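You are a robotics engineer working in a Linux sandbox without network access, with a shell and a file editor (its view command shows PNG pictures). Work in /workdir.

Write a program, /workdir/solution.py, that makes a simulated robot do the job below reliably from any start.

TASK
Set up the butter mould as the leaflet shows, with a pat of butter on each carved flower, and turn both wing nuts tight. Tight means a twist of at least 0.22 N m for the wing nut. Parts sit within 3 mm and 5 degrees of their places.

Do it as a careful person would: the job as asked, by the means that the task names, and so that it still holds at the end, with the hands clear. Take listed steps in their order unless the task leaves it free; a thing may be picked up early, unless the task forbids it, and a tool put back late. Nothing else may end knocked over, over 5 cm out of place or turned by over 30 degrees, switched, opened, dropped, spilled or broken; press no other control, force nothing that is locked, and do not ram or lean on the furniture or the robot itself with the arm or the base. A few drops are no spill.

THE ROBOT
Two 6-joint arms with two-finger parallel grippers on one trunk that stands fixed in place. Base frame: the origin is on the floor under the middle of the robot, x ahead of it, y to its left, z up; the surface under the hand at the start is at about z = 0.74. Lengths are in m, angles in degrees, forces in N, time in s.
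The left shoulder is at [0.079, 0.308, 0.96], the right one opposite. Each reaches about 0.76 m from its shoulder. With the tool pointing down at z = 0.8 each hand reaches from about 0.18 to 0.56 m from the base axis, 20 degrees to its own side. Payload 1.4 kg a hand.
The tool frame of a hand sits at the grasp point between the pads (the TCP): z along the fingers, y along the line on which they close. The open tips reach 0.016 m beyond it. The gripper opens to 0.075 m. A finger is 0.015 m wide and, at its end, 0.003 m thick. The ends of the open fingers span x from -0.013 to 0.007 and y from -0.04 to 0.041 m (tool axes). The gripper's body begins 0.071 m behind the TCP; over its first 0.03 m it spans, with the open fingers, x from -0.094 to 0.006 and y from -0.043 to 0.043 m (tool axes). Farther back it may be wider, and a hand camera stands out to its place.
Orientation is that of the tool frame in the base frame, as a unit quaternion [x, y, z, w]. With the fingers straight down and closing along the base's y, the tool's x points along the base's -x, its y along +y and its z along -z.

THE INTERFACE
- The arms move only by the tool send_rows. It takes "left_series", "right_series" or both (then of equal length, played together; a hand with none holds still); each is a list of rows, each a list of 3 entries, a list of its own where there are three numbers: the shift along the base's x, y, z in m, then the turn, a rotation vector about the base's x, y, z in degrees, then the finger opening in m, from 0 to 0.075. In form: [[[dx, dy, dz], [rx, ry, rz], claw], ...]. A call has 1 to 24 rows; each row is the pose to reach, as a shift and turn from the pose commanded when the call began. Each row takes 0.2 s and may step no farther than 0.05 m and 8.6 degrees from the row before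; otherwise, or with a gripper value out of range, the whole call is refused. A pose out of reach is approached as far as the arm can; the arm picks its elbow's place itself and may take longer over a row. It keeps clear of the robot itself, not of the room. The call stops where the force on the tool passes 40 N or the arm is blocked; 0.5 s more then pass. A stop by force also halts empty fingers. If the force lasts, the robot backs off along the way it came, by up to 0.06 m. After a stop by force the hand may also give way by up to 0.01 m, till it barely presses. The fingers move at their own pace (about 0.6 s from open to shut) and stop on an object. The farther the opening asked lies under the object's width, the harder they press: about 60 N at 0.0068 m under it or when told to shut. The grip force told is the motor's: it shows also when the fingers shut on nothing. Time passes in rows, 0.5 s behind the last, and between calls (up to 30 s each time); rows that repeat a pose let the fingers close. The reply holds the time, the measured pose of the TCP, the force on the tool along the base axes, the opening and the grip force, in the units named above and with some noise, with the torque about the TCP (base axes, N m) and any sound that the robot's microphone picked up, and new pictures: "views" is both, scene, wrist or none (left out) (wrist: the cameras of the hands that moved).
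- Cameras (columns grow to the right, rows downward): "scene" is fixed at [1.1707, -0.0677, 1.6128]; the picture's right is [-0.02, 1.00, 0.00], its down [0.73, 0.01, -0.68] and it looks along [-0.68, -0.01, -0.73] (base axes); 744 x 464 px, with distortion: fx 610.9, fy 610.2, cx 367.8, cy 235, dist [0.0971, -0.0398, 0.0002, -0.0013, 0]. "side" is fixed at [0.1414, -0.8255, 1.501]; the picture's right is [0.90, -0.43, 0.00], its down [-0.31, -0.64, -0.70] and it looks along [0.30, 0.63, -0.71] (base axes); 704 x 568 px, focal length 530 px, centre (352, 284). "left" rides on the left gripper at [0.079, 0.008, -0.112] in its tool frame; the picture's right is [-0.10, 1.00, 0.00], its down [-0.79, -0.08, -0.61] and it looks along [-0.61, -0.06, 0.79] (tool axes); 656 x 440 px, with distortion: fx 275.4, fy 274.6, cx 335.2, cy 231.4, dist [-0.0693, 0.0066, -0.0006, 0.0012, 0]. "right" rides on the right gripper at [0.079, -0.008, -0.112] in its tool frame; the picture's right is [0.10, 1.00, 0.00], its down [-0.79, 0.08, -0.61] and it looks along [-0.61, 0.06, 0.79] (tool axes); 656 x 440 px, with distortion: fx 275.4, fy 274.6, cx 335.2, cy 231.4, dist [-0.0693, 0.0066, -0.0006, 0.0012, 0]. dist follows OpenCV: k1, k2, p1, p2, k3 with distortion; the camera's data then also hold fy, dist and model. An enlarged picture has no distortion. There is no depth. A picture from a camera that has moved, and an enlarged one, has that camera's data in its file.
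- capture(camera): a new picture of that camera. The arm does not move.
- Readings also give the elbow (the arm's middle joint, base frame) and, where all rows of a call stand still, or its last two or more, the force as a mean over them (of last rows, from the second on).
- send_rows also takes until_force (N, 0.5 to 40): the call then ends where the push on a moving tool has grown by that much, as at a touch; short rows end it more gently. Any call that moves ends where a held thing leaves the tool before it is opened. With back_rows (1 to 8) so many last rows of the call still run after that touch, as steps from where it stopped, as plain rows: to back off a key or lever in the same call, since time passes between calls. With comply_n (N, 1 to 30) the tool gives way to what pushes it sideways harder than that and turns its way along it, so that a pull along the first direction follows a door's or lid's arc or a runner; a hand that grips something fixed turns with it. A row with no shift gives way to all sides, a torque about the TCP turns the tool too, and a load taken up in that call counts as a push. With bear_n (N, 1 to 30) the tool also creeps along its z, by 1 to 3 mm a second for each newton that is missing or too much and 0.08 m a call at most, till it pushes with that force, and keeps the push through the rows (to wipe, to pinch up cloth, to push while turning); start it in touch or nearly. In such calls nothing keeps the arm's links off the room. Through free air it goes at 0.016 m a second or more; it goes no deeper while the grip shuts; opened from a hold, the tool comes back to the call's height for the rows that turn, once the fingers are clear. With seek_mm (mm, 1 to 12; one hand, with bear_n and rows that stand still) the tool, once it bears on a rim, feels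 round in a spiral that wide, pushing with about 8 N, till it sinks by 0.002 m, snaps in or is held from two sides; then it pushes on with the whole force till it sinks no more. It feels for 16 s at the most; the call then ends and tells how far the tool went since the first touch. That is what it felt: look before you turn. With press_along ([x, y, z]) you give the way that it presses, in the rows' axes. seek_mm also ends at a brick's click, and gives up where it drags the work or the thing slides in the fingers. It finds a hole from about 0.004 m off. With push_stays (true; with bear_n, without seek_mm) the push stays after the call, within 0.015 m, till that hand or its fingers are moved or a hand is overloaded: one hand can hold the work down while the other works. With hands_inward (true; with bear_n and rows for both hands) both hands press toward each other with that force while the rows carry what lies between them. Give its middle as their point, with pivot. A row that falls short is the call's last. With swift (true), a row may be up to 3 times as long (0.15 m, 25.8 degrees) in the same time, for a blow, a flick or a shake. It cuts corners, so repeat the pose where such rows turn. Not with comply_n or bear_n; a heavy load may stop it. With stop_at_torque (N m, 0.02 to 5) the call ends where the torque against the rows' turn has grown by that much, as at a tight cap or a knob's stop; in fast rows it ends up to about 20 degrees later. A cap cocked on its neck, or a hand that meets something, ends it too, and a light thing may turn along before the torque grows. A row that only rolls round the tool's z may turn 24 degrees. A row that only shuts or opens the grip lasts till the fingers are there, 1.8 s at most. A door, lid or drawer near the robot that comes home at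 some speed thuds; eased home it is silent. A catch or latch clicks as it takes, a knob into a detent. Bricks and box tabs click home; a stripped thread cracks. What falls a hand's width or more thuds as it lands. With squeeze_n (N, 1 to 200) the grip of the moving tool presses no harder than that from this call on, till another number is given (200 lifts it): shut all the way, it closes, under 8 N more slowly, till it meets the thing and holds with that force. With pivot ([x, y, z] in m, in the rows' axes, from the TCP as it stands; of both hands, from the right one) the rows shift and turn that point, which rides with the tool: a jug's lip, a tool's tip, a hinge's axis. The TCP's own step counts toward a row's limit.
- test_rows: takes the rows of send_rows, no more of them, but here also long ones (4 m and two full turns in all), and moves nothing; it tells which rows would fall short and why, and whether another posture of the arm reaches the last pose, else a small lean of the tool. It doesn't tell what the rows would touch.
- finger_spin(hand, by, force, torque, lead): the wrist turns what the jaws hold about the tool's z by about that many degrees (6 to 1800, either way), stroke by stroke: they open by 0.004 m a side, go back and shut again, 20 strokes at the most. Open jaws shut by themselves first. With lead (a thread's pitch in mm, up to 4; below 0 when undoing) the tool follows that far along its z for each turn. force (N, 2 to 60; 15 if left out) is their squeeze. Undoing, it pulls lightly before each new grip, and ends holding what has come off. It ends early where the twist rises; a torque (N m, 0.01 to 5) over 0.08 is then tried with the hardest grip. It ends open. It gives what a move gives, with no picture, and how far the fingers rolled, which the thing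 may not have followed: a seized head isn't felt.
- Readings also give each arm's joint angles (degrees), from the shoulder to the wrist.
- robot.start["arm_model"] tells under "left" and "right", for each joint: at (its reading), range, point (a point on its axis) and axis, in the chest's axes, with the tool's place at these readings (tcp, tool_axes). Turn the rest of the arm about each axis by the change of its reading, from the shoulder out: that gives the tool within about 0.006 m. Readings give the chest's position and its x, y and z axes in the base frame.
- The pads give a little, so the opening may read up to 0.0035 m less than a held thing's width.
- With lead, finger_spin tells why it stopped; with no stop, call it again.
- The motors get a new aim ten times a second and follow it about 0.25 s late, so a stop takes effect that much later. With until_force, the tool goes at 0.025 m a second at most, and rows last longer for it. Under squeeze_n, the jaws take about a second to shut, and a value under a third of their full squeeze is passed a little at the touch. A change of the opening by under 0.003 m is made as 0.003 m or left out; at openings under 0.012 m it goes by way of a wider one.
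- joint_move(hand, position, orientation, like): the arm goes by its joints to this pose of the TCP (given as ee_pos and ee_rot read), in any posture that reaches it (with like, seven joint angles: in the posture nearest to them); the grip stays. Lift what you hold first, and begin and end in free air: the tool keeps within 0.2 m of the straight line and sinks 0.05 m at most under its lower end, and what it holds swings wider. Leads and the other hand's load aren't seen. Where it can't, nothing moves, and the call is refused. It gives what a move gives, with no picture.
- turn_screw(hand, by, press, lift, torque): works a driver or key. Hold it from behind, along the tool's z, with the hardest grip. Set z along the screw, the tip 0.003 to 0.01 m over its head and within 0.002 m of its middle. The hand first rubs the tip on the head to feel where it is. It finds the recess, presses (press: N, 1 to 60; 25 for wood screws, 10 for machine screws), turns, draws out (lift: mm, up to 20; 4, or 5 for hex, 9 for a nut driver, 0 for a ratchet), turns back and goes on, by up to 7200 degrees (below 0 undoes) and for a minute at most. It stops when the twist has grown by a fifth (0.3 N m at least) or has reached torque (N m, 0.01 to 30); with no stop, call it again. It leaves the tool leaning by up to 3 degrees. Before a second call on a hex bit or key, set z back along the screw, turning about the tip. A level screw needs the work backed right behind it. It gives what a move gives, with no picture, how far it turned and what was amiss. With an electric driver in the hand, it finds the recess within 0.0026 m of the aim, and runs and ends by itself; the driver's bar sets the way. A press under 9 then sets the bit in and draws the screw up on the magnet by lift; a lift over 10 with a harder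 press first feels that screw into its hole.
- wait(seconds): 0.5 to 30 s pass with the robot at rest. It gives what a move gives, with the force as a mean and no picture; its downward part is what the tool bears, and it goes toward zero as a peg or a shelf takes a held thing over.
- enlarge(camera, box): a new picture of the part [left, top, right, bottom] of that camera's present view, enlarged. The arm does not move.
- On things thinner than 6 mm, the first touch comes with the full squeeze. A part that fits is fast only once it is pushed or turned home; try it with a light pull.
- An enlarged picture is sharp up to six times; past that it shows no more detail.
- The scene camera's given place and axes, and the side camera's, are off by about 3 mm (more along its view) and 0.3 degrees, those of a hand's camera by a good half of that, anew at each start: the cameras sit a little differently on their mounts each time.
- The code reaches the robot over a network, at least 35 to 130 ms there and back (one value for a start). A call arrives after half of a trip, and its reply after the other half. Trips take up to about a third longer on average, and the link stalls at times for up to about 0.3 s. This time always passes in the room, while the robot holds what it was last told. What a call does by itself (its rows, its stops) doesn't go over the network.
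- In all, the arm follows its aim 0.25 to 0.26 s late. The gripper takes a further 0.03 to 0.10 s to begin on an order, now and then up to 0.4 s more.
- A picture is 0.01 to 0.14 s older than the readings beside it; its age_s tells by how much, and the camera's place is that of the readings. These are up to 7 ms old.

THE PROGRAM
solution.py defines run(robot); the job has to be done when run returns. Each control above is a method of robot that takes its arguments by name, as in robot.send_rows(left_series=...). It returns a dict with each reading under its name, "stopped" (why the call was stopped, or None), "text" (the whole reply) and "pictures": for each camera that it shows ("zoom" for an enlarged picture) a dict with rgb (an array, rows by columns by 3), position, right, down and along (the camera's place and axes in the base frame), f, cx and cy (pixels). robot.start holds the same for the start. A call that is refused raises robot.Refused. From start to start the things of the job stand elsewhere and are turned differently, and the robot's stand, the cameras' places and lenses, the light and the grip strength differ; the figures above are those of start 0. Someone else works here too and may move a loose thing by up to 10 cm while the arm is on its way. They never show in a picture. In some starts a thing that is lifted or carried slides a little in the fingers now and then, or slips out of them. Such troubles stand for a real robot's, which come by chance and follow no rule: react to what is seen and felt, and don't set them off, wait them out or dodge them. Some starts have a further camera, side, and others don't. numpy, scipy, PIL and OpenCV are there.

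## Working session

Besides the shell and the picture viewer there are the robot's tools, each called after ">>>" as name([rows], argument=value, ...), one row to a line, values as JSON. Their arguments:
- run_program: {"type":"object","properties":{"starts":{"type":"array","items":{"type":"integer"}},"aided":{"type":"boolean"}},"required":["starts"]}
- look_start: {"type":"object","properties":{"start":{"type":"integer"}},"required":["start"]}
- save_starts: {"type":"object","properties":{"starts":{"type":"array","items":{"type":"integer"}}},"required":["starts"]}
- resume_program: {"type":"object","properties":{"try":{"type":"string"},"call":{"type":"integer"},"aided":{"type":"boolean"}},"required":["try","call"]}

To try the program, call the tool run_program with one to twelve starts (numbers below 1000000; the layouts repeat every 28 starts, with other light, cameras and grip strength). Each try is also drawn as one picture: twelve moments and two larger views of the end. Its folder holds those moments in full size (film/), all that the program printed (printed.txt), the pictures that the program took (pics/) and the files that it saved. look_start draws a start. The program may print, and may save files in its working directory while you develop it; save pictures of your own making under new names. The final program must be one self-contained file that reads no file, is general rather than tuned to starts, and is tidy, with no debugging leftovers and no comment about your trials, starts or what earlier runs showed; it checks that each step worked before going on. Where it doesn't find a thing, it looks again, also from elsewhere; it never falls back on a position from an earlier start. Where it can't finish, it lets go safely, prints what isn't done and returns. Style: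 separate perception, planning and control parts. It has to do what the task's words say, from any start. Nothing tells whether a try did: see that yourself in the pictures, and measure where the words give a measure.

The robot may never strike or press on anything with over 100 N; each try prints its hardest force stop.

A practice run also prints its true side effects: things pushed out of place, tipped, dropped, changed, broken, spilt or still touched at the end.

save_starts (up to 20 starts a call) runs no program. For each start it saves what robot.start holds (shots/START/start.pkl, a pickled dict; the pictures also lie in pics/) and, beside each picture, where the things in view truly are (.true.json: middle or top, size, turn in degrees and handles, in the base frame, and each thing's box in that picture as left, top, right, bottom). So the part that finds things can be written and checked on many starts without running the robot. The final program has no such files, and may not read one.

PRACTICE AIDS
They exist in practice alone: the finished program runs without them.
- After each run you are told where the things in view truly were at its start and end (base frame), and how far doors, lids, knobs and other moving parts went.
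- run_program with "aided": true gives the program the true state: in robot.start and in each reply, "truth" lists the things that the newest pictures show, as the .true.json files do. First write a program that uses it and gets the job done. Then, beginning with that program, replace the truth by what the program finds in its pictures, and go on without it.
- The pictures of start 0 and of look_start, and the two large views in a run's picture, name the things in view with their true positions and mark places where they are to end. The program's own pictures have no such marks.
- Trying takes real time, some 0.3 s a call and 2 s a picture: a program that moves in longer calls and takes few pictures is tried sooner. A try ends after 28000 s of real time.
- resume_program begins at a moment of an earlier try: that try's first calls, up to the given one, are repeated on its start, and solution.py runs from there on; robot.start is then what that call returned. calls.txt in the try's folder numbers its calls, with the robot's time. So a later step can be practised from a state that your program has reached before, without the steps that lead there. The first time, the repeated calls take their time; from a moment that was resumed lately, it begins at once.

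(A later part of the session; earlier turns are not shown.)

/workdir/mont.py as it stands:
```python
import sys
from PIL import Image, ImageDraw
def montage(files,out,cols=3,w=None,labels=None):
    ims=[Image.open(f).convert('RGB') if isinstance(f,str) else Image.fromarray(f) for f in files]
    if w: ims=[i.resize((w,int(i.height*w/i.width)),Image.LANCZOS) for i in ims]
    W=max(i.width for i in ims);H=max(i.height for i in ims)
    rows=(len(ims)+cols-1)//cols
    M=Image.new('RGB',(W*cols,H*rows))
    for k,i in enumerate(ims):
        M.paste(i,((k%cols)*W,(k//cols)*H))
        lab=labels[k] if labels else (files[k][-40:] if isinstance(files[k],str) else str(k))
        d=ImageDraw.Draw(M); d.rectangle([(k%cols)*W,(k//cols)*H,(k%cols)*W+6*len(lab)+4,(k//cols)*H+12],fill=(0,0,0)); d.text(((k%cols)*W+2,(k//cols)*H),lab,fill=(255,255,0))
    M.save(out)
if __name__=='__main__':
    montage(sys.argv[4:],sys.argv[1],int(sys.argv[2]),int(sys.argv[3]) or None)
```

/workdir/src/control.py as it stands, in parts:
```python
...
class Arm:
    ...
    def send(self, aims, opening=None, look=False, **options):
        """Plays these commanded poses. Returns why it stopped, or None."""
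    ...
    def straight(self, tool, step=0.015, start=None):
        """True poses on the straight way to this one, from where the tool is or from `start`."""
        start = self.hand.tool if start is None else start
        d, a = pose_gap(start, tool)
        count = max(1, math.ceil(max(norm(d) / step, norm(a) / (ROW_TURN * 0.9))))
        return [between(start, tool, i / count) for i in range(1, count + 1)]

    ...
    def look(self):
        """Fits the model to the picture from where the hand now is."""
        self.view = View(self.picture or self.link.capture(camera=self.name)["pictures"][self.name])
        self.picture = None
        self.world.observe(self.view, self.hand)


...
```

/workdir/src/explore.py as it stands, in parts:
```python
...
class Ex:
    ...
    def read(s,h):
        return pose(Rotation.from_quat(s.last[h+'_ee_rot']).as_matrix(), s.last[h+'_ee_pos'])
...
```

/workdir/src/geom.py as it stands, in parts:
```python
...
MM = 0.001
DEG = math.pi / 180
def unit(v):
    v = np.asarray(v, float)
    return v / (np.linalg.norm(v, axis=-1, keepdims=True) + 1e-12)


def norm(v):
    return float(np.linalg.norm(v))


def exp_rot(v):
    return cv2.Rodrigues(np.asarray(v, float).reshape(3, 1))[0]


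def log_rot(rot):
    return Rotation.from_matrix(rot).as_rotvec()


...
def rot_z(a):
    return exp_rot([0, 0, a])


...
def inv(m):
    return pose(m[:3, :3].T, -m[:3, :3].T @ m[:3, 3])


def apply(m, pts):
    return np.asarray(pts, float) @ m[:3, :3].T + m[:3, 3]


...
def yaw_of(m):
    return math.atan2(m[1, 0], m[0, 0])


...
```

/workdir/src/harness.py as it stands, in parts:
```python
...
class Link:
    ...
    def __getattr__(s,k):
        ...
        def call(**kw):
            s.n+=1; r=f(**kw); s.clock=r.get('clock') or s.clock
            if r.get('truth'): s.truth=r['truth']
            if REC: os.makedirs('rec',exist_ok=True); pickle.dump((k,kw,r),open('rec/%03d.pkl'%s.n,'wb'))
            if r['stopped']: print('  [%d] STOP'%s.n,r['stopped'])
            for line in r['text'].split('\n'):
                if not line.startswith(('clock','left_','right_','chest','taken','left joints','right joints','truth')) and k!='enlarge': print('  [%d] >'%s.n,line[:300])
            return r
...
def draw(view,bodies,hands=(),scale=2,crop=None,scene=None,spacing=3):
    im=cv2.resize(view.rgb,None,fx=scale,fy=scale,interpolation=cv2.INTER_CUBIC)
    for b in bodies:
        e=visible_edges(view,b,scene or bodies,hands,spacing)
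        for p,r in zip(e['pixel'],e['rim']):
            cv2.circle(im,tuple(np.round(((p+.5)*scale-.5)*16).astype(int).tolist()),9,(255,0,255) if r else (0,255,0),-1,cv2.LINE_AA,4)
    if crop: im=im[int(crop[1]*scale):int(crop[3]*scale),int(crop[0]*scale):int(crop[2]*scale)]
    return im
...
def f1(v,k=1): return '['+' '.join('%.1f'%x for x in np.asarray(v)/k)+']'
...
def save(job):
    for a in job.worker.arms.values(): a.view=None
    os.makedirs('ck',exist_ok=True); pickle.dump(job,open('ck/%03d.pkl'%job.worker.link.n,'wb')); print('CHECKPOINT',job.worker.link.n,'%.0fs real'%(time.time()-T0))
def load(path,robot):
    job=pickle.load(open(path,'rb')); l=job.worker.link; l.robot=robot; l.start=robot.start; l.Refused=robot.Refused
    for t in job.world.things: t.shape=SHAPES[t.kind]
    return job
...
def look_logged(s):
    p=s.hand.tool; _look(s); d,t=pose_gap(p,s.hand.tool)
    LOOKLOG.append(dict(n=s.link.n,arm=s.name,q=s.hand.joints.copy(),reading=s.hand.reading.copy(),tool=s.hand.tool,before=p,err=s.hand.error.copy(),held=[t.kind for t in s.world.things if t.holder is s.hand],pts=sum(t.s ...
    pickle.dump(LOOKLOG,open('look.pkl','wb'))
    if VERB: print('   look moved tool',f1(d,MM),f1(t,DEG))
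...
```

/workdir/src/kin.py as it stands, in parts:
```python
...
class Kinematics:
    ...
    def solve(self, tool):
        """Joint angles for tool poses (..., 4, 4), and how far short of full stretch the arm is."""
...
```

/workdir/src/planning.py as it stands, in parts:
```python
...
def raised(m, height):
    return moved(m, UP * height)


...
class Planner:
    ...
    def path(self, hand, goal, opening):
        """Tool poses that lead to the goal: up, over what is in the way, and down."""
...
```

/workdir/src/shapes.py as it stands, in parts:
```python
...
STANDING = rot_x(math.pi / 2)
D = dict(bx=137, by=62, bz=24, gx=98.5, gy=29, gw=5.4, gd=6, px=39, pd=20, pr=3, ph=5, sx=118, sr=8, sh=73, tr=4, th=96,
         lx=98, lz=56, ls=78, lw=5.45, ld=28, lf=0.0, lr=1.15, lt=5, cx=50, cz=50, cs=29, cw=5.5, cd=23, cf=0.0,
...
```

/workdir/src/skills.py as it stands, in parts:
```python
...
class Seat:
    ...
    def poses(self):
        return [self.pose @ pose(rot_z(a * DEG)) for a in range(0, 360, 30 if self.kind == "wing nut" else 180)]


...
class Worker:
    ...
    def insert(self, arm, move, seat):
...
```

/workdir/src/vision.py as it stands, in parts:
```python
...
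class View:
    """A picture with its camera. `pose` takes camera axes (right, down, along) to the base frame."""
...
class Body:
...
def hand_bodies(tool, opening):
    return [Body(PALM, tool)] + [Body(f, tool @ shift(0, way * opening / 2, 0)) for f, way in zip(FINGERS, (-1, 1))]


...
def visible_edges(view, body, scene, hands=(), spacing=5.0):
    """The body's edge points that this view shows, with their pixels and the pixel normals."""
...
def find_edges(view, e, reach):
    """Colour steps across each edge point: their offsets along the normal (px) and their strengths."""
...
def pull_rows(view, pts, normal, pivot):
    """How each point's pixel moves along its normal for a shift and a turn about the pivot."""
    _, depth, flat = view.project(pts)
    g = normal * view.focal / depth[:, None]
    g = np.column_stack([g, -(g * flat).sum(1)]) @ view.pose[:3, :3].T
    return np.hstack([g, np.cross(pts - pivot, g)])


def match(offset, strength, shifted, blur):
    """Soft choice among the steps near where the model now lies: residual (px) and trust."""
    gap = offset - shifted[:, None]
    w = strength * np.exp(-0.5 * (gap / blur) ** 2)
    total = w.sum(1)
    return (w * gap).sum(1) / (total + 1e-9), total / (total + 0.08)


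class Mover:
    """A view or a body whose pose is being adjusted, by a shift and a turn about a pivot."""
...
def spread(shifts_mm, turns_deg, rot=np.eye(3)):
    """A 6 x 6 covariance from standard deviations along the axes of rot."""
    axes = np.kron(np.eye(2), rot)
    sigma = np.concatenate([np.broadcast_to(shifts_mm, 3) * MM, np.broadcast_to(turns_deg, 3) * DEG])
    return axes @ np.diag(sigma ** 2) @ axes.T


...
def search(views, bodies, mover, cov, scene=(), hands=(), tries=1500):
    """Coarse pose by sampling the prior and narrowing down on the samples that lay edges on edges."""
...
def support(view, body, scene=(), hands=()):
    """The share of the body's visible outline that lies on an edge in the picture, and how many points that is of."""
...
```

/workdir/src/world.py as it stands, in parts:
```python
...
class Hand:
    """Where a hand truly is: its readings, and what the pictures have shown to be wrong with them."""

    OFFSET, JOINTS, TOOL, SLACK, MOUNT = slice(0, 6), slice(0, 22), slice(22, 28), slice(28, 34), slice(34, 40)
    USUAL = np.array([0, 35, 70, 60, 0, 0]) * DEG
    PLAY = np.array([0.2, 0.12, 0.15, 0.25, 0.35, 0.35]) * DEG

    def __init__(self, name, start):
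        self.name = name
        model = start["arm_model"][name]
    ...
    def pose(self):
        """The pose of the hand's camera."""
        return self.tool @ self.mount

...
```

```bash
cd /workdir; cat t_dims.py; ls runs/011_start3/rec | wc -l; ls runs/011_start3/ov; cat runs/011_start3/printed.txt | head -50 | cut -c1-150
```

```text
import sys; sys.path.insert(0,'/workdir/src')
from harness import *
from mont import montage
import shapes
np.set_printoptions(precision=2,suppress=True,linewidth=170)
data=pickle.load(open('runs/007_start5/data.pkl','rb'))
MK={'base':make_base,'long side':make_long,'cross board':make_cross,'carved plate':make_plate,'butter pat':make_butter,'pressing block':make_block,'press bar':make_bar,'wing nut':make_nut,'board stand':make_rack,'slate':make_slate}
P={'base':'bz gx gy gw px pd pr ph sx sr sh tr th','long side':'ls lw ld lf lr','cross board':'cs cw cd cf lr','carved plate':'qz qy','butter pat':'ur uz','pressing block':'kz kr kh kb','press bar':'ah sx ar az',
 'wing nut':'nr nh nt nb w0x w0z w1x w1z w2z w3x w3z w4x w4z w5x w5z'}
def local(view,body,e):
    eye = apply(inv(body.pose), view.pose[:3, 3]); lines = body.shape.lines
    for x, radius, low, high, weight in body.shape.rods:
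        to_eye = eye[:2] - [x, 0]
        if norm(to_eye) > radius * 1.2:
            for way in (-1, 1):
                a = math.atan2(to_eye[1], to_eye[0]) + way * math.acos(radius / norm(to_eye))
                px, py = x + radius * math.cos(a), radius * math.sin(a)
                faces = [f(a + b) for b in (-0.3, 0.3) for f in (math.cos, math.sin, lambda _: 0)]
                lines = np.vstack([lines, [px, py, low, px, py, high, *faces, 0, weight]])
    L=lines[e['line']]; pts=L[:,:3]+(L[:,3:6]-L[:,:3])*e['part'][:,None]; f1,f2=L[:,6:9],L[:,9:12]
    return pts+L[:,12:13]*(np.where(e['rim'][:,None],e['across'],unit(f1+f2))-(f1+f2)/(1+(f1*f2).sum(1))[:,None])
ims=[]
for kind in (sys.argv[1:] or P):
    d=dict(D); names=P[kind].split(); S=[]
    for x in data:
        if x['kind']==kind:
            z=x['zoom']; z.smooth=cv2.GaussianBlur(z.rgb.astype(np.float32),(0,0),1.0)
            sc=[Body(MK[k](d),p) for k,p in x['things']]; b=sc[x['i']]
            S.append((z,b,sc,hand_bodies(x['tool'],.075),Mover(b,b.pose[:3,3])))
    n=len(names); st=np.zeros(n+6*len(S))
    for blur in (5,4,3,3,2,2,1.5,1.5,1.5,1.5):
        sh=MK[kind](d); per=[MK[kind]({**d,k:d[k]+.01}) for k in names]
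        A=np.diag(np.r_[np.ones(n)/1.5**2,np.tile([1/.001**2]*3+[1/(.5*DEG)**2]*3,len(S))]); g=-A@st; rs=[]
        for j,(z,b,sc,hands,m) in enumerate(S):
            b.shape=sh; e=visible_edges(z,b,sc,hands,3); off,stg=find_edges(z,e,int(3*blur)+1); r,w=match(off,stg,np.zeros(len(off)),blur)
            R=pull_rows(z,apply(b.pose,e['local']),e['normal'],b.pose[:3,3]); J=np.zeros((len(r),len(st))); J[:,n+6*j:n+6*j+6]=R
            l0=local(z,b,e)
            for i,s2 in enumerate(per): J[:,i]=((local(z,Body(s2,b.pose),e)-l0)@b.pose[:3,:3].T*R[:,:3]).sum(1)/.01
            w=w/blur**2; A+=J.T@(J*w[:,None]); g+=J.T@(w*r); rs.append(np.sqrt((w*r*r).sum()/w.sum()))
        dx=np.linalg.solve(A,g); st+=dx
        for i,k in enumerate(names): d[k]+=dx[i]
        for j,s in enumerate(S): s[4].set(st[n+6*j:n+6*j+6])
    sd=np.sqrt(np.diag(np.linalg.inv(A)))
    print(kind,' '.join('%s=%.2f(%.2f)'%(k,d[k],sd[i]) for i,k in enumerate(names)),np.array(rs))
    for z,b,sc,hands,m in S[:int(os.environ.get('N',1))]: ims.append(draw(z,[b],hands,1,scene=sc,spacing=5))
montage(ims,'v/a.png',3)
77
002.jpg
003.jpg
009.jpg
011.jpg
014.jpg
016.jpg
017.jpg
020.jpg
022.jpg
025.jpg
026.jpg
028.jpg
037.jpg
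038.jpg
040.jpg
041.jpg
044.jpg
045.jpg
046.jpg
047.jpg
048.jpg
049.jpg
050.jpg
051.jpg
052.jpg
055.jpg
057.jpg
058.jpg
062.jpg
063.jpg
064.jpg
065.jpg
066.jpg
069.jpg
071.jpg
072.jpg
076.jpg
077.jpg
[0 0s] === move wing nut right cost 6.5 lean 0 w 46 [349.1 21.4 749.0] -> [503.9 -370.8 749.0] None
[2 10s] look r wing  0.97/76 | bad: []
[3 11s] look r wing  0.95/93 | bad: []
[7 16s] grasp miss [0.3 -0.4 0.9] [-0.0 0.0 -0.3]
[8 18s] width 45.1 46.0
[9 20s] look r wing  0.97/84 | bad: []
[11 29s] look r wing  0.96/94 | bad: []
[14 34s] look r wing  0.90/83 | bad: []
CHECKPOINT 14 28s real
[14 34s] === move wing nut right cost 6.8 lean -15 w 46 [287.1 9.8 749.1] -> [487.4 -451.2 749.0] None
[16 42s] look r wing  0.97/69 | bad: []
[17 44s] look r wing  0.93/85 | bad: []
[18 46s] grasp miss [0.6 0.4 0.8] [-0.1 -0.3 0.2]
[19 48s] width 45.1 46.0
[20 49s] look r wing  0.96/82 | bad: []
[22 59s] look r wing  0.95/85 | bad: ['wing ']
[25 64s] look r wing  0.87/69 | bad: ['wing ']
CHECKPOINT 25 53s real
[26 68s] look l base 0.87/478 | bad: []
[28 75s] look r base 0.90/505 | bad: []
[31 80s] width 15.7 16
[33 85s] width 15.7 16
[34 88s] base [374.1 -15.4 740.0] -79.8 site [365.0 -15.0 740.0] -80.0 0.0
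[37 92s] look l base 0.87/432 | bad: []
[38 95s] look r base 0.91/513 | bad: []
CHECKPOINT 38 79s real
[38 95s] === move carved plate left cost 0.0 lean 10 w 46 [541.7 419.9 740.0] -> [367.9 24.0 764.0] 0
[40 102s] look l carve 0.96/112 | bad: []
[41 104s] look l carve 0.94/132 | bad: []
[42 105s] grasp miss [-0.2 0.1 -0.6] [0.2 0.2 -0.2]
[43 107s] width 45.1 46.0
[44 108s] look l carve 0.93/102 | bad: []
[45 112s] look l carve 0.93/91 base 0.93/285 | bad: []
[46 114s] look l carve 0.97/71 base 0.89/313 | bad: []
[46 114s] align [-3.1 3.4 1.9] [0.7 0.1 0.3]
[47 115s] look l carve 0.99/68 base 0.89/314 | bad: []
[47 115s] align [-2.4 0.8 0.6] [0.2 0.2 0.3]
[48 116s] look l carve 0.98/66 base 0.90/316 | bad: []
[48 116s] align [-1.5 -0.1 -0.1] [0.2 0.2 0.1]
[49 117s] look l carve 0.99/65 base 0.91/315 | bad: []
[49 117s] align [-0.6 -1.0 -0.1] [-0.1 -0.1 0.0]
[50 118s] look l carve 0.99/70 base 0.91/303 | bad: []
[50 118s] align [-0.6 0.1 -1.4] [0.0 0.3 -0.3]
[51 119s] look l carve 1.00/68 base 0.90/313 | bad: []
[52 121s] down [0.2 -0.5 -0.4] [-0.1 0.1 -0.0] entry 5 cmd -2 F [-1.3 1.4 3.6]
[52 121s] look l carve 0.98/60 base 0.93/287 | bad: []
[52 121s] down [-0.1 -0.2 0.5] [0.0 -0.0 -0.1] entry 5 cmd -2 F [-1.3 1.4 3.6]
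[53 122s] down [-0.1 -0.2 0.6] [0.0 -0.0 -0.1] entry 0 cmd 0 F [-1.8 1.1 2.8]
[55 125s] look l carve 1.00/113 base 0.95/338 | bad: []
[55 125s] placed [-0.0 -0.2 1.4] [-0.1 -0.1 0.1]
```

View /workdir/runs/011_start3/ov/077.jpg

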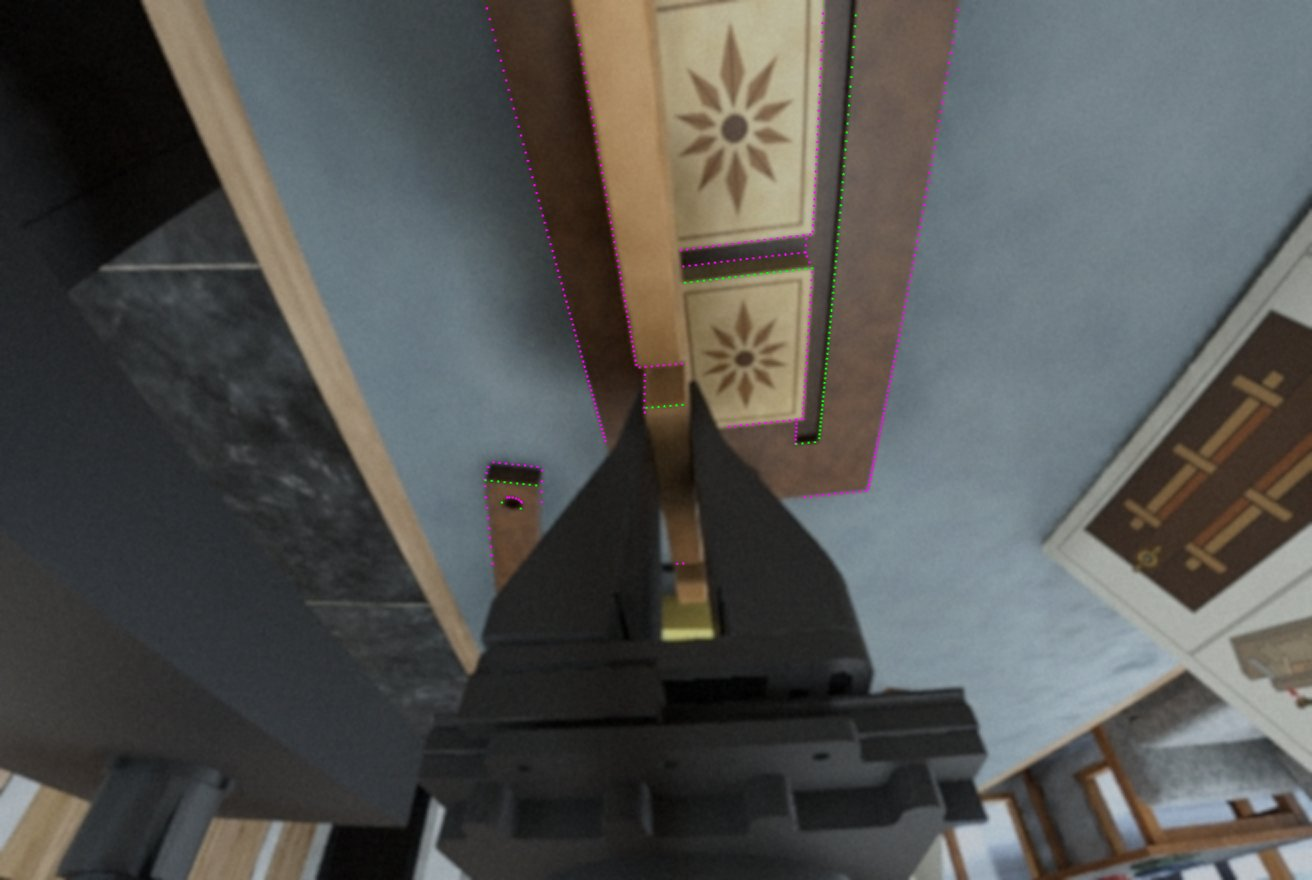

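```bash
cd /workdir; python - <<'E'
p='src/harness.py'; s=open(p).read()
s=s.replace("err=s.hand.error.copy(),","err=s.hand.error.copy(),cam=s.hand.pose,width=s.hand.width,things=[(t.kind,t.pose.copy(),t.seen,bool(t.holder)) for t in s.world.things],")
open(p,'w').write(s)
E
cat > t_ba.py <<'E'
import sys; sys.path.insert(0,'/workdir/src')
from harness import *
from mont import montage
np.set_printoptions(precision=2,suppress=True,linewidth=170)
MK={'base':make_base,'long side':make_long,'cross board':make_cross,'carved plate':make_plate,'butter pat':make_butter,'pressing block':make_block,'press bar':make_bar,'wing nut':make_nut,'board stand':make_rack,'slate':make_slate}
def local(view,body,e):
    eye = apply(inv(body.pose), view.pose[:3, 3]); lines = body.shape.lines
    for x, radius, low, high, weight in body.shape.rods:
        to_eye = eye[:2] - [x, 0]
        if norm(to_eye) > radius * 1.2:
            for way in (-1, 1):
                a = math.atan2(to_eye[1], to_eye[0]) + way * math.acos(radius / norm(to_eye))
                px, py = x + radius * math.cos(a), radius * math.sin(a)
                faces = [f(a + b) for b in (-0.3, 0.3) for f in (math.cos, math.sin, lambda _: 0)]
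                lines = np.vstack([lines, [px, py, low, px, py, high, *faces, 0, weight]])
    L=lines[np.minimum(e['line'],len(lines)-1)]; pts=L[:,:3]+(L[:,3:6]-L[:,:3])*e['part'][:,None]; f1,f2=L[:,6:9],L[:,9:12]
    return pts+L[:,12:13]*(np.where(e['rim'][:,None],e['across'],unit(f1+f2))-(f1+f2)/(1+(f1*f2).sum(1))[:,None])
def ba(kind,names,S):
    d=dict(D); n=len(names); st=np.zeros(n+6*len(S))
    for blur in (3,3,2,2,1.5,1.5,1,1,1,1):
        sh=MK[kind](d); per=[MK[kind]({**d,k:d[k]+.01}) for k in names]
        A=np.diag(np.r_[np.ones(n)/1.5**2,np.tile([1/.002**2]*3+[1/(.5*DEG)**2]*3,len(S))]); g=-A@st; rs=[]; sup=[]
        for j,(z,b,sc,hands,m) in enumerate(S):
            b.shape=sh; e=visible_edges(z,b,sc,hands,3); off,stg=find_edges(z,e,int(3*blur)+1); r,w=match(off,stg,np.zeros(len(off)),blur)
            R=pull_rows(z,apply(b.pose,e['local']),e['normal'],b.pose[:3,3]); J=np.zeros((len(r),len(st))); J[:,n+6*j:n+6*j+6]=R
            l0=local(z,b,e)
            for i,s2 in enumerate(per): J[:,i]=((local(z,Body(s2,b.pose),e)-l0)@b.pose[:3,:3].T*R[:,:3]).sum(1)/.01
            w=w/blur**2; A+=J.T@(J*w[:,None]); g+=J.T@(w*r); rs.append(np.sqrt((w*r*r).sum()/w.sum())); sup.append(support(z,b,sc,hands)[0])
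        dx=np.linalg.solve(A,g); st+=dx
        for i,k in enumerate(names): d[k]+=dx[i]
        for j,s in enumerate(S): s[4].set(st[n+6*j:n+6*j+6])
    sd=np.sqrt(np.diag(np.linalg.inv(A)))
    print(kind,' '.join('%s=%.2f(%.2f)'%(k,d[k],sd[i]) for i,k in enumerate(names)),np.array(rs),np.array(sup))
    return d
if __name__=='__main__':
    R='runs/011_start3/'; L={l['n']:l for l in pickle.load(open(R+'look.pkl','rb'))}; S=[]
    for n,ck in ((26,25),(28,25),(37,38),(38,38),(55,55),(69,69),(62,55),(40,38)):
        job=pickle.load(open(R+'ck/%03d.pkl'%ck,'rb')); l=L[n]; H=job.world.hands[l['arm']]
        r=pickle.load(open(R+'rec/%03d.pkl'%n,'rb'))[2]; v=View(r['pictures'][l['arm']]); v.pose=l['tool']@H.mount
        sc=[Body(t.shape,t.pose) for t in job.world.things]; b=sc[job.world.things.index(job.worker.base)]; hands=hand_bodies(l['tool'],r[l['arm']+'_width'])
        if len(visible_edges(v,b,sc,hands)['pixel'])<60: continue
        m=Mover(b,b.pose[:3,3]); search([v],[b],m,spread(2,.5),sc,hands); S.append((v,b,sc,hands,Mover(b,b.pose[:3,3])))
    ba('base','by bz gx gy gw gd px pd pr ph sx sr sh tr th'.split(),S)
    ims=[draw(z,[b],hands,2,scene=sc,spacing=4,crop=(160,0,560,330)) for z,b,sc,hands,m in S[:4]]
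    montage(ims,'v/a.png',2)
E
python t_ba.py
```

```text
base by=62.00(0.05) bz=24.13(0.16) gx=98.48(0.11) gy=29.01(0.03) gw=5.33(0.03) gd=6.00(1.50) px=39.03(0.14) pd=20.01(0.14) pr=2.94(0.08) ph=5.24(0.19) sx=118.06(0.09) sr=7.98(0.03) sh=73.14(0.20) tr=3.41(0.03) th=95.87(0.21) [0.37 0.3  0.37 0.3  0.34 0.28 0.09 0.58] [0.88 0.91 0.82 0.91 0.94 0.96 1.   0.87]
```

View /workdir/v/a.png

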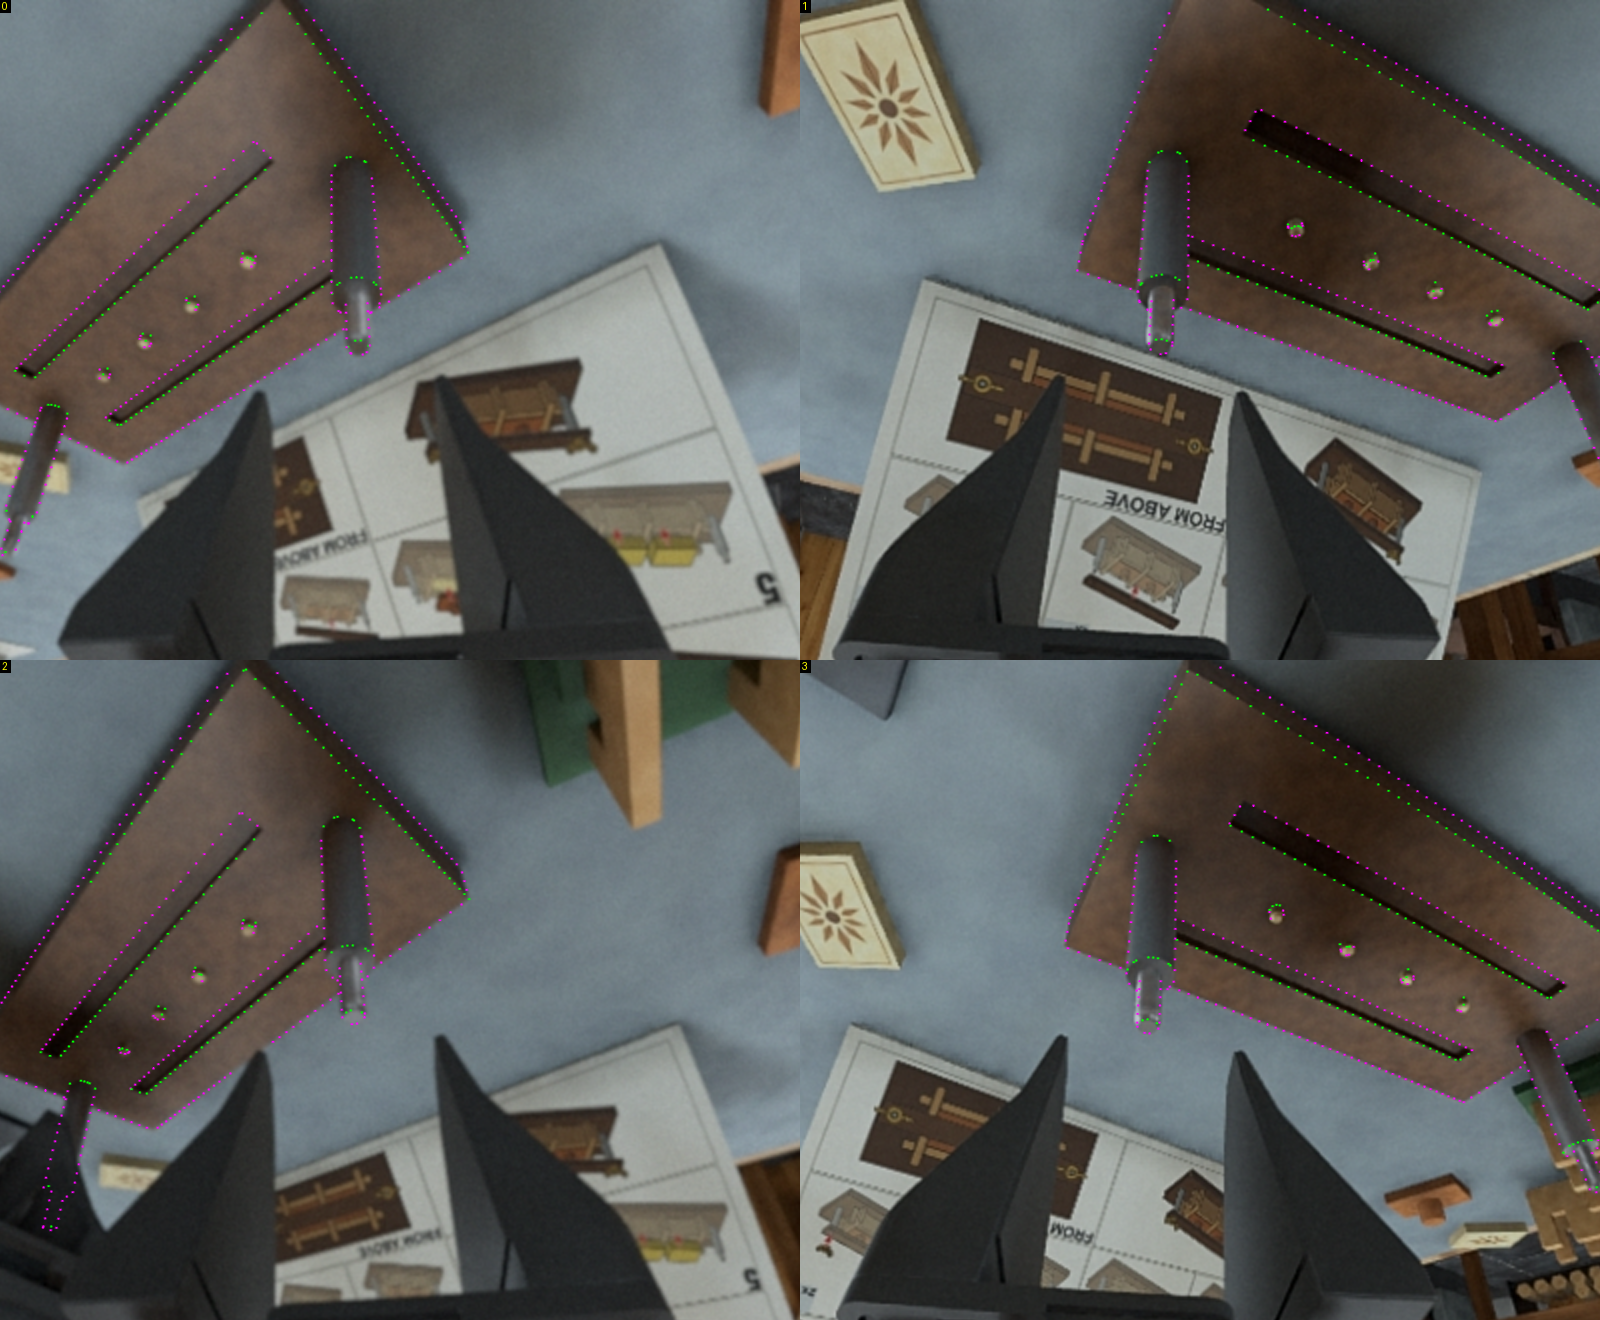

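```bash
cd /workdir; sed -i 's/sh=73, tr=4, th=96/sh=73, tr=3.6, th=96/' src/shapes.py; cat > solution.py <<'E'
import sys; sys.path.insert(0,'/workdir/src')
from harness import *
import harness
def run(robot):
    harness.REC=False
    job=load('/workdir/runs/011_start3/ck/077.pkl',robot); W=job.worker; w=job.world; move=job.move
    arm=W.arms[move.hand]; t=move.thing; seat=job.steps[1][0]; local=seat.poses()[move.goal]
    place=lambda h: W.base.pose@raised(local,h)
    rng=np.random.default_rng(2)
    def state():
        m=inv(place(0))@t.pose; return m, f1(m[:3,3],MM)+f1(log_rot(m[:3,:3]),DEG)
    for trial in range(20):
        roll,pitch,rho,press=[(6,1.5,7,5),(6,1.5,10,8),(0,1.5,7,5),(0,0,0,0)][trial%4]; n=12
        if trial%4==0: err=pose(rot_z(rng.uniform(-.6,.6)*DEG),(rng.uniform(-2.5,3.5)*MM,rng.uniform(-3.5,-1.5)*MM,0))
        arm.go(arm.straight(place(.023)@inv(t.grip),.008),look=True); arm.look()
        tool=lambda h,m=np.eye(4): place(h)@err@m@inv(t.grip)
        arm.go([tool(.021)],pace=.3)
        print('trial',trial,(roll,pitch,rho,press),f1(err[:2,3],MM),'%.1f'%(yaw_of(err)/DEG),end=' ')
        arm.go(arm.straight(tool(.001),.005),free=False)
        for k in range(4):
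            m,txt=state(); print('|',txt,end='')
            if m[2,3]<2.8*MM: break
            if not rho:
                if k>1: break
                arm.send([arm.aim]*2,bear_n=5,seek_mm=4); arm.aim=arm.hand.reading.copy(); continue
            h=m[2,3]-press*MM; way=1 if k%2==0 else -1
            path=[tool(h,pose(exp_rot([-roll*DEG*math.sin(a),pitch*DEG*math.cos(a),0]),(rho*MM*math.cos(a),rho*MM*math.sin(a),0))) for a in way*np.arange(n+2)*2*math.pi/n]
            arm.go(path+[tool(h)],free=False)
        if m[2,3]<2.8*MM:
            arm.look(); print(' LOOK',state()[1],end='')
        print()
        arm.go(arm.straight(raised(arm.hand.tool,.012),.006),free=False)
E
```

```text
(no output)
```

>>> resume_program(try="011_start3", call=77, aided=true)

```text
start 3: the program ran to its end; ended at 516 s after 135 calls; force stops 0; side effects: bm side0 is still touched; picture: runs/013_start3/film.png
truly, at the start (base frame, m): mould base middle [0.481, -0.015, 0.8], turned -87.0 degrees; long side middle [0.375, 0.405, 0.776], turned -9.0 degrees; long side middle [0.367, 0.355, 0.776], turned -9.0 degrees; cross board middle [0.36, 0.306, 0.773], turned -9.0 degrees; cross board middle [0.352, 0.256, 0.773], turned -9.0 degrees; cross board middle [0.345, 0.207, 0.773], turned -9.0 degrees; carved plate middle [0.542, 0.42, 0.746], turned -51.0 degrees; butter pat middle [0.366, -0.286, 0.762], turned -1.0 degrees; pressing block middle [0.528, 0.28, 0.756], turned -10.0 degrees; carved plate middle [0.518, -0.24, 0.746], turned 33.0 degrees; butter pat middle [0.365, -0.372, 0.762], turned -1.0 degrees; pressing block middle [0.595, -0.492, 0.756], turned -109.0 degrees; press bar middle [0.259, -0.282, 0.747], turned -98.0 degrees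; wing nut middle [0.358, 0.015, 0.749], turned 55.0 degrees; wing nut middle [0.284, 0.021, 0.749], turned -166.0 degrees; board stand middle [0.36, 0.306, 0.75], turned -99.0 degrees
truly, at the end (base frame, m): mould base middle [0.374, -0.014, 0.8], turned -81.0 degrees; long side middle [0.345, -0.025, 0.801], turned -81.0 degrees; long side middle [0.367, 0.355, 0.776], turned -9.0 degrees; cross board middle [0.36, 0.306, 0.773], turned -9.0 degrees; cross board middle [0.352, 0.256, 0.773], turned -9.0 degrees; cross board middle [0.345, 0.207, 0.773], turned -9.0 degrees; carved plate middle [0.368, 0.024, 0.77], turned -81.0 degrees; butter pat middle [0.366, -0.286, 0.762], turned -1.0 degrees; pressing block middle [0.528, 0.28, 0.756], turned -10.0 degrees; carved plate middle [0.381, -0.053, 0.77], turned 99.0 degrees; butter pat middle [0.365, -0.372, 0.762], turned -1.0 degrees; pressing block middle [0.595, -0.492, 0.756], turned -109.0 degrees; press bar middle [0.259, -0.282, 0.747], turned -98.0 degrees; wing nut middle [0.497, -0.363, 0.749], turned -159.0 degrees; wing nut middle [0.482, -0.463, 0.749], turned -41.0 degrees; little fir middle [0.33, -0.64, 0.767], turned -90.0 degrees
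.1 4.5][-0.2 -0.1 -0.2]| [1.8 -3.1 4.3][-0.2 -0.2 -0.1]| [11.8 0.7 3.3][0.4 -1.7 -0.1]
trial 7 (0, 0, 0, 0) [1.1 -2.0] -0.5 | [-0.5 -3.9 3.1][-0.5 0.5 -0.1]  [128] > the left tool went since the first touch: [0.0006, -0.0003, -0.0006]
| [3.5 -3.5 1.4][0.5 -2.3 -0.6] LOOK [1.6 -0.6 2.5][0.7 -2.4 -0.4]
trial 8 (6, 1.5, 7, 5) [-2.2 -3.0] -0.4 | [-9.6 -7.0 7.6][-0.8 1.1 -0.4]| [-6.3 -3.0 6.9][-0.1 0.2 -0.3]| [-4.2 -2.4 5.9][0.5 -0.1 -0.4]| [-5.9 -2.7 6.2][-0.1 0.0 -0.3]
trial 9 (6, 1.5, 10, 8) [-2.2 -3.0] -0.4 | [-8.4 -5.5 7.0][-0.5 0.9 -0.4]| [2.7 -1.9 5.1][0.1 -1.4 -0.6]| [0.1 -1.3 -1.4][0.3 -0.4 -0.2] LOOK [-0.9 -0.1 -1.5][0.6 -0.4 -0.3]
trial 10 (0, 1.5, 7, 5) [-2.2 -3.0] -0.4 | [-6.3 -5.2 5.5][-0.5 0.6 -0.7]| [2.7 -0.9 3.8][0.4 -0.9 -0.8]| [-2.0 -1.0 2.5][0.8 -0.3 -0.3] LOOK [-3.5 -0.1 2.5][1.0 -0.0 -0.4]
trial 11 (0, 0, 0, 0) [-2.2 -3.0] -0.4 | [-4.8 -3.9 5.2][-0.1 0.5 -0.7]  [156] > the left tool went since the first touch: [0.0005, -0.0002, -0.0023]
| [-0.4 -4.5 1.3][0.6 -2.9 -0.6] LOOK [-2.7 -1.4 2.6][0.8 -2.9 -0.5]
trial 12 (6, 1.5, 7, 5) [0.9 -3.2] 0.2 | [2.6 -3.2 7.1][-0.2 -0.1 0.3]| [8.0 -2.1 5.9][-0.1 -1.3 0.2]| [8.7 -0.8 6.1][0.8 -1.4 0.0]| [10.2 -1.5 5.4][-0.0 -1.6 0.2]
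trial 13 (6, 1.5, 10, 8) [0.9 -3.2] 0.2 | [4.7 -1.3 5.9][0.1 -0.7 0.2]| [12.8 -0.5 3.7][0.3 -2.2 0.1]| [1.9 -0.9 1.6][0.3 -0.1 0.1] LOOK [0.6 -0.0 1.9][0.5 0.1 0.0]
trial 14 (0, 1.5, 7, 5) [0.9 -3.2] 0.2 | [2.0 -2.4 1.5][-0.1 0.0 0.1] LOOK [0.1 -0.2 2.1][0.1 0.2 0.3]
trial 15 (0, 0, 0, 0) [0.9 -3.2] 0.2 | [3.7 -2.0 6.0][0.1 -0.5 0.4]  [182] > the left tool went since the first touch: [0.0013, 0.0001, -0.0042]
| [6.5 -0.2 -0.3][0.5 -3.4 0.1] LOOK [5.4 0.2 2.0][0.6 -3.3 -0.3]
trial 16 (6, 1.5, 7, 5) [1.5 -2.7] -0.1 | [8.8 2.9 16.1][0.8 -1.5 -0.3]| [5.2 0.2 10.5][0.2 -0.5 -0.4]| [-0.8 0.5 5.3][0.4 0.7 -0.5]| [0.7 -0.8 0.7][0.1 0.1 -0.1] LOOK [-2.2 0.3 0.8][0.1 0.5 -0.2]
trial 17 (6, 1.5, 10, 8) [1.5 -2.7] -0.1 | [7.9 2.4 15.0][1.4 -1.0 -0.4]| [5.1 -0.2 6.9][0.2 -0.4 -0.0]| [-1.1 0.3 1.6][0.5 0.3 -0.2] LOOK [-2.5 0.7 2.6][0.6 0.6 -0.3]
trial 18 (0, 1.5, 7, 5) [1.5 -2.7] -0.1 | [5.4 0.3 16.3][0.5 -0.7 -0.2]| [2.2 -1.4 9.7][0.1 -0.1 -0.6]| [-1.7 -1.5 2.7][0.3 0.6 -0.4] LOOK [-3.9 0.5 3.7][0.4 1.0 -0.4]
trial 19 (0, 0, 0, 0) [1.5 -2.7] -0.1 | [5.6 -0.5 6.1][0.4 -0.6 -0.1]  [210] > the left tool went since the first touch: [0.0002, 0.0001, -0.0008]
| [8.3 0.2 3.5][1.1 -3.6 -0.2]  [211] > the left tool went since the first touch: [0.0002, 0.0001, -0.0002]
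| [7.5 -0.0 3.2][0.5 -3.1 -0.3]
```

```bash
cd /workdir; cat runs/013_start3/printed.txt | head -12 | cut -c1-260; grep -n "seek\|bear" runs/013_start3/calls.txt | head -3
```

```text
trial 0 (6, 1.5, 7, 5) [-0.7 -1.9] -0.3 | [-0.5 -1.6 4.3][-0.2 0.0 -0.2]| [2.3 -1.2 5.9][0.2 -0.8 -0.3]| [0.9 -0.5 1.6][0.4 -0.2 -0.1] LOOK [0.2 -0.2 1.0][0.8 -0.1 -0.2]
trial 1 (6, 1.5, 10, 8) [-0.7 -1.9] -0.3 | [0.8 -2.0 5.0][-0.2 -0.4 -0.5]| [6.3 -0.5 4.3][0.1 -1.3 -0.4]| [-0.5 -1.6 1.9][0.6 -0.1 -0.1] LOOK [-1.3 -0.4 1.8][0.8 0.1 -0.2]
trial 2 (0, 1.5, 7, 5) [-0.7 -1.9] -0.3 | [0.5 -1.8 7.5][-0.1 -0.3 0.0]| [-0.8 -2.3 2.1][-0.1 0.1 -0.4] LOOK [-1.8 -0.4 2.0][0.1 0.2 -0.4]
trial 3 (0, 0, 0, 0) [-0.7 -1.9] -0.3 | [1.0 -1.1 6.1][-0.0 -0.2 -0.3]  [101] > the left tool went since the first touch: [0.001, -0.0002, -0.0022]
| [3.5 -1.0 2.6][0.4 -1.7 -0.2] LOOK [1.7 1.1 4.1][0.6 -1.6 -0.2]
trial 4 (6, 1.5, 7, 5) [1.1 -2.0] -0.5 | [1.1 -3.9 3.6][-0.1 -0.1 -0.2]| [12.6 0.0 3.0][1.1 -2.0 -0.2]| [10.5 -1.1 2.7][1.3 -1.3 -0.2] LOOK [10.2 -1.6 3.6][1.6 -1.1 -0.6]
trial 5 (6, 1.5, 10, 8) [1.1 -2.0] -0.5 | [1.7 -2.9 3.5][-0.3 0.0 -0.3]| [2.5 -2.0 -2.4][-0.1 -0.4 -0.2] LOOK [0.7 -0.0 -1.6][-0.0 -0.4 -0.1]
trial 6 (0, 1.5, 7, 5) [1.1 -2.0] -0.5 | [0.7 -3.6 3.1][-0.7 0.3 -0.2]| [1.9 -3.1 4.5][-0.2 -0.1 -0.2]| [1.8 -3.1 4.3][-0.2 -0.2 -0.1]| [11.8 0.7 3.3][0.4 -1.7 -0.1]
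trial 7 (0, 0, 0, 0) [1.1 -2.0] -0.5 | [-0.5 -3.9 3.1][-0.5 0.5 -0.1]  [128] > the left tool went since the first touch: [0.0006, -0.0003, -0.0006]
| [3.5 -3.5 1.4][0.5 -2.3 -0.6] LOOK [1.6 -0.6 2.5][0.7 -2.4 -0.4]
trial 8 (6, 1.5, 7, 5) [-2.2 -3.0] -0.4 | [-9.6 -7.0 7.6][-0.8 1.1 -0.4]| [-6.3 -3.0 6.9][-0.1 0.2 -0.3]| [-4.2 -2.4 5.9][0.5 -0.1 -0.4]| [-5.9 -2.7 6.2][-0.1 0.0 -0.3]
trial 9 (6, 1.5, 10, 8) [-2.2 -3.0] -0.4 | [-8.4 -5.5 7.0][-0.5 0.9 -0.4]| [2.7 -1.9 5.1][0.1 -1.4 -0.6]| [0.1 -1.3 -1.4][0.3 -0.4 -0.2] LOOK [-0.9 -0.1 -1.5][0.6 -0.4 -0.3]
```

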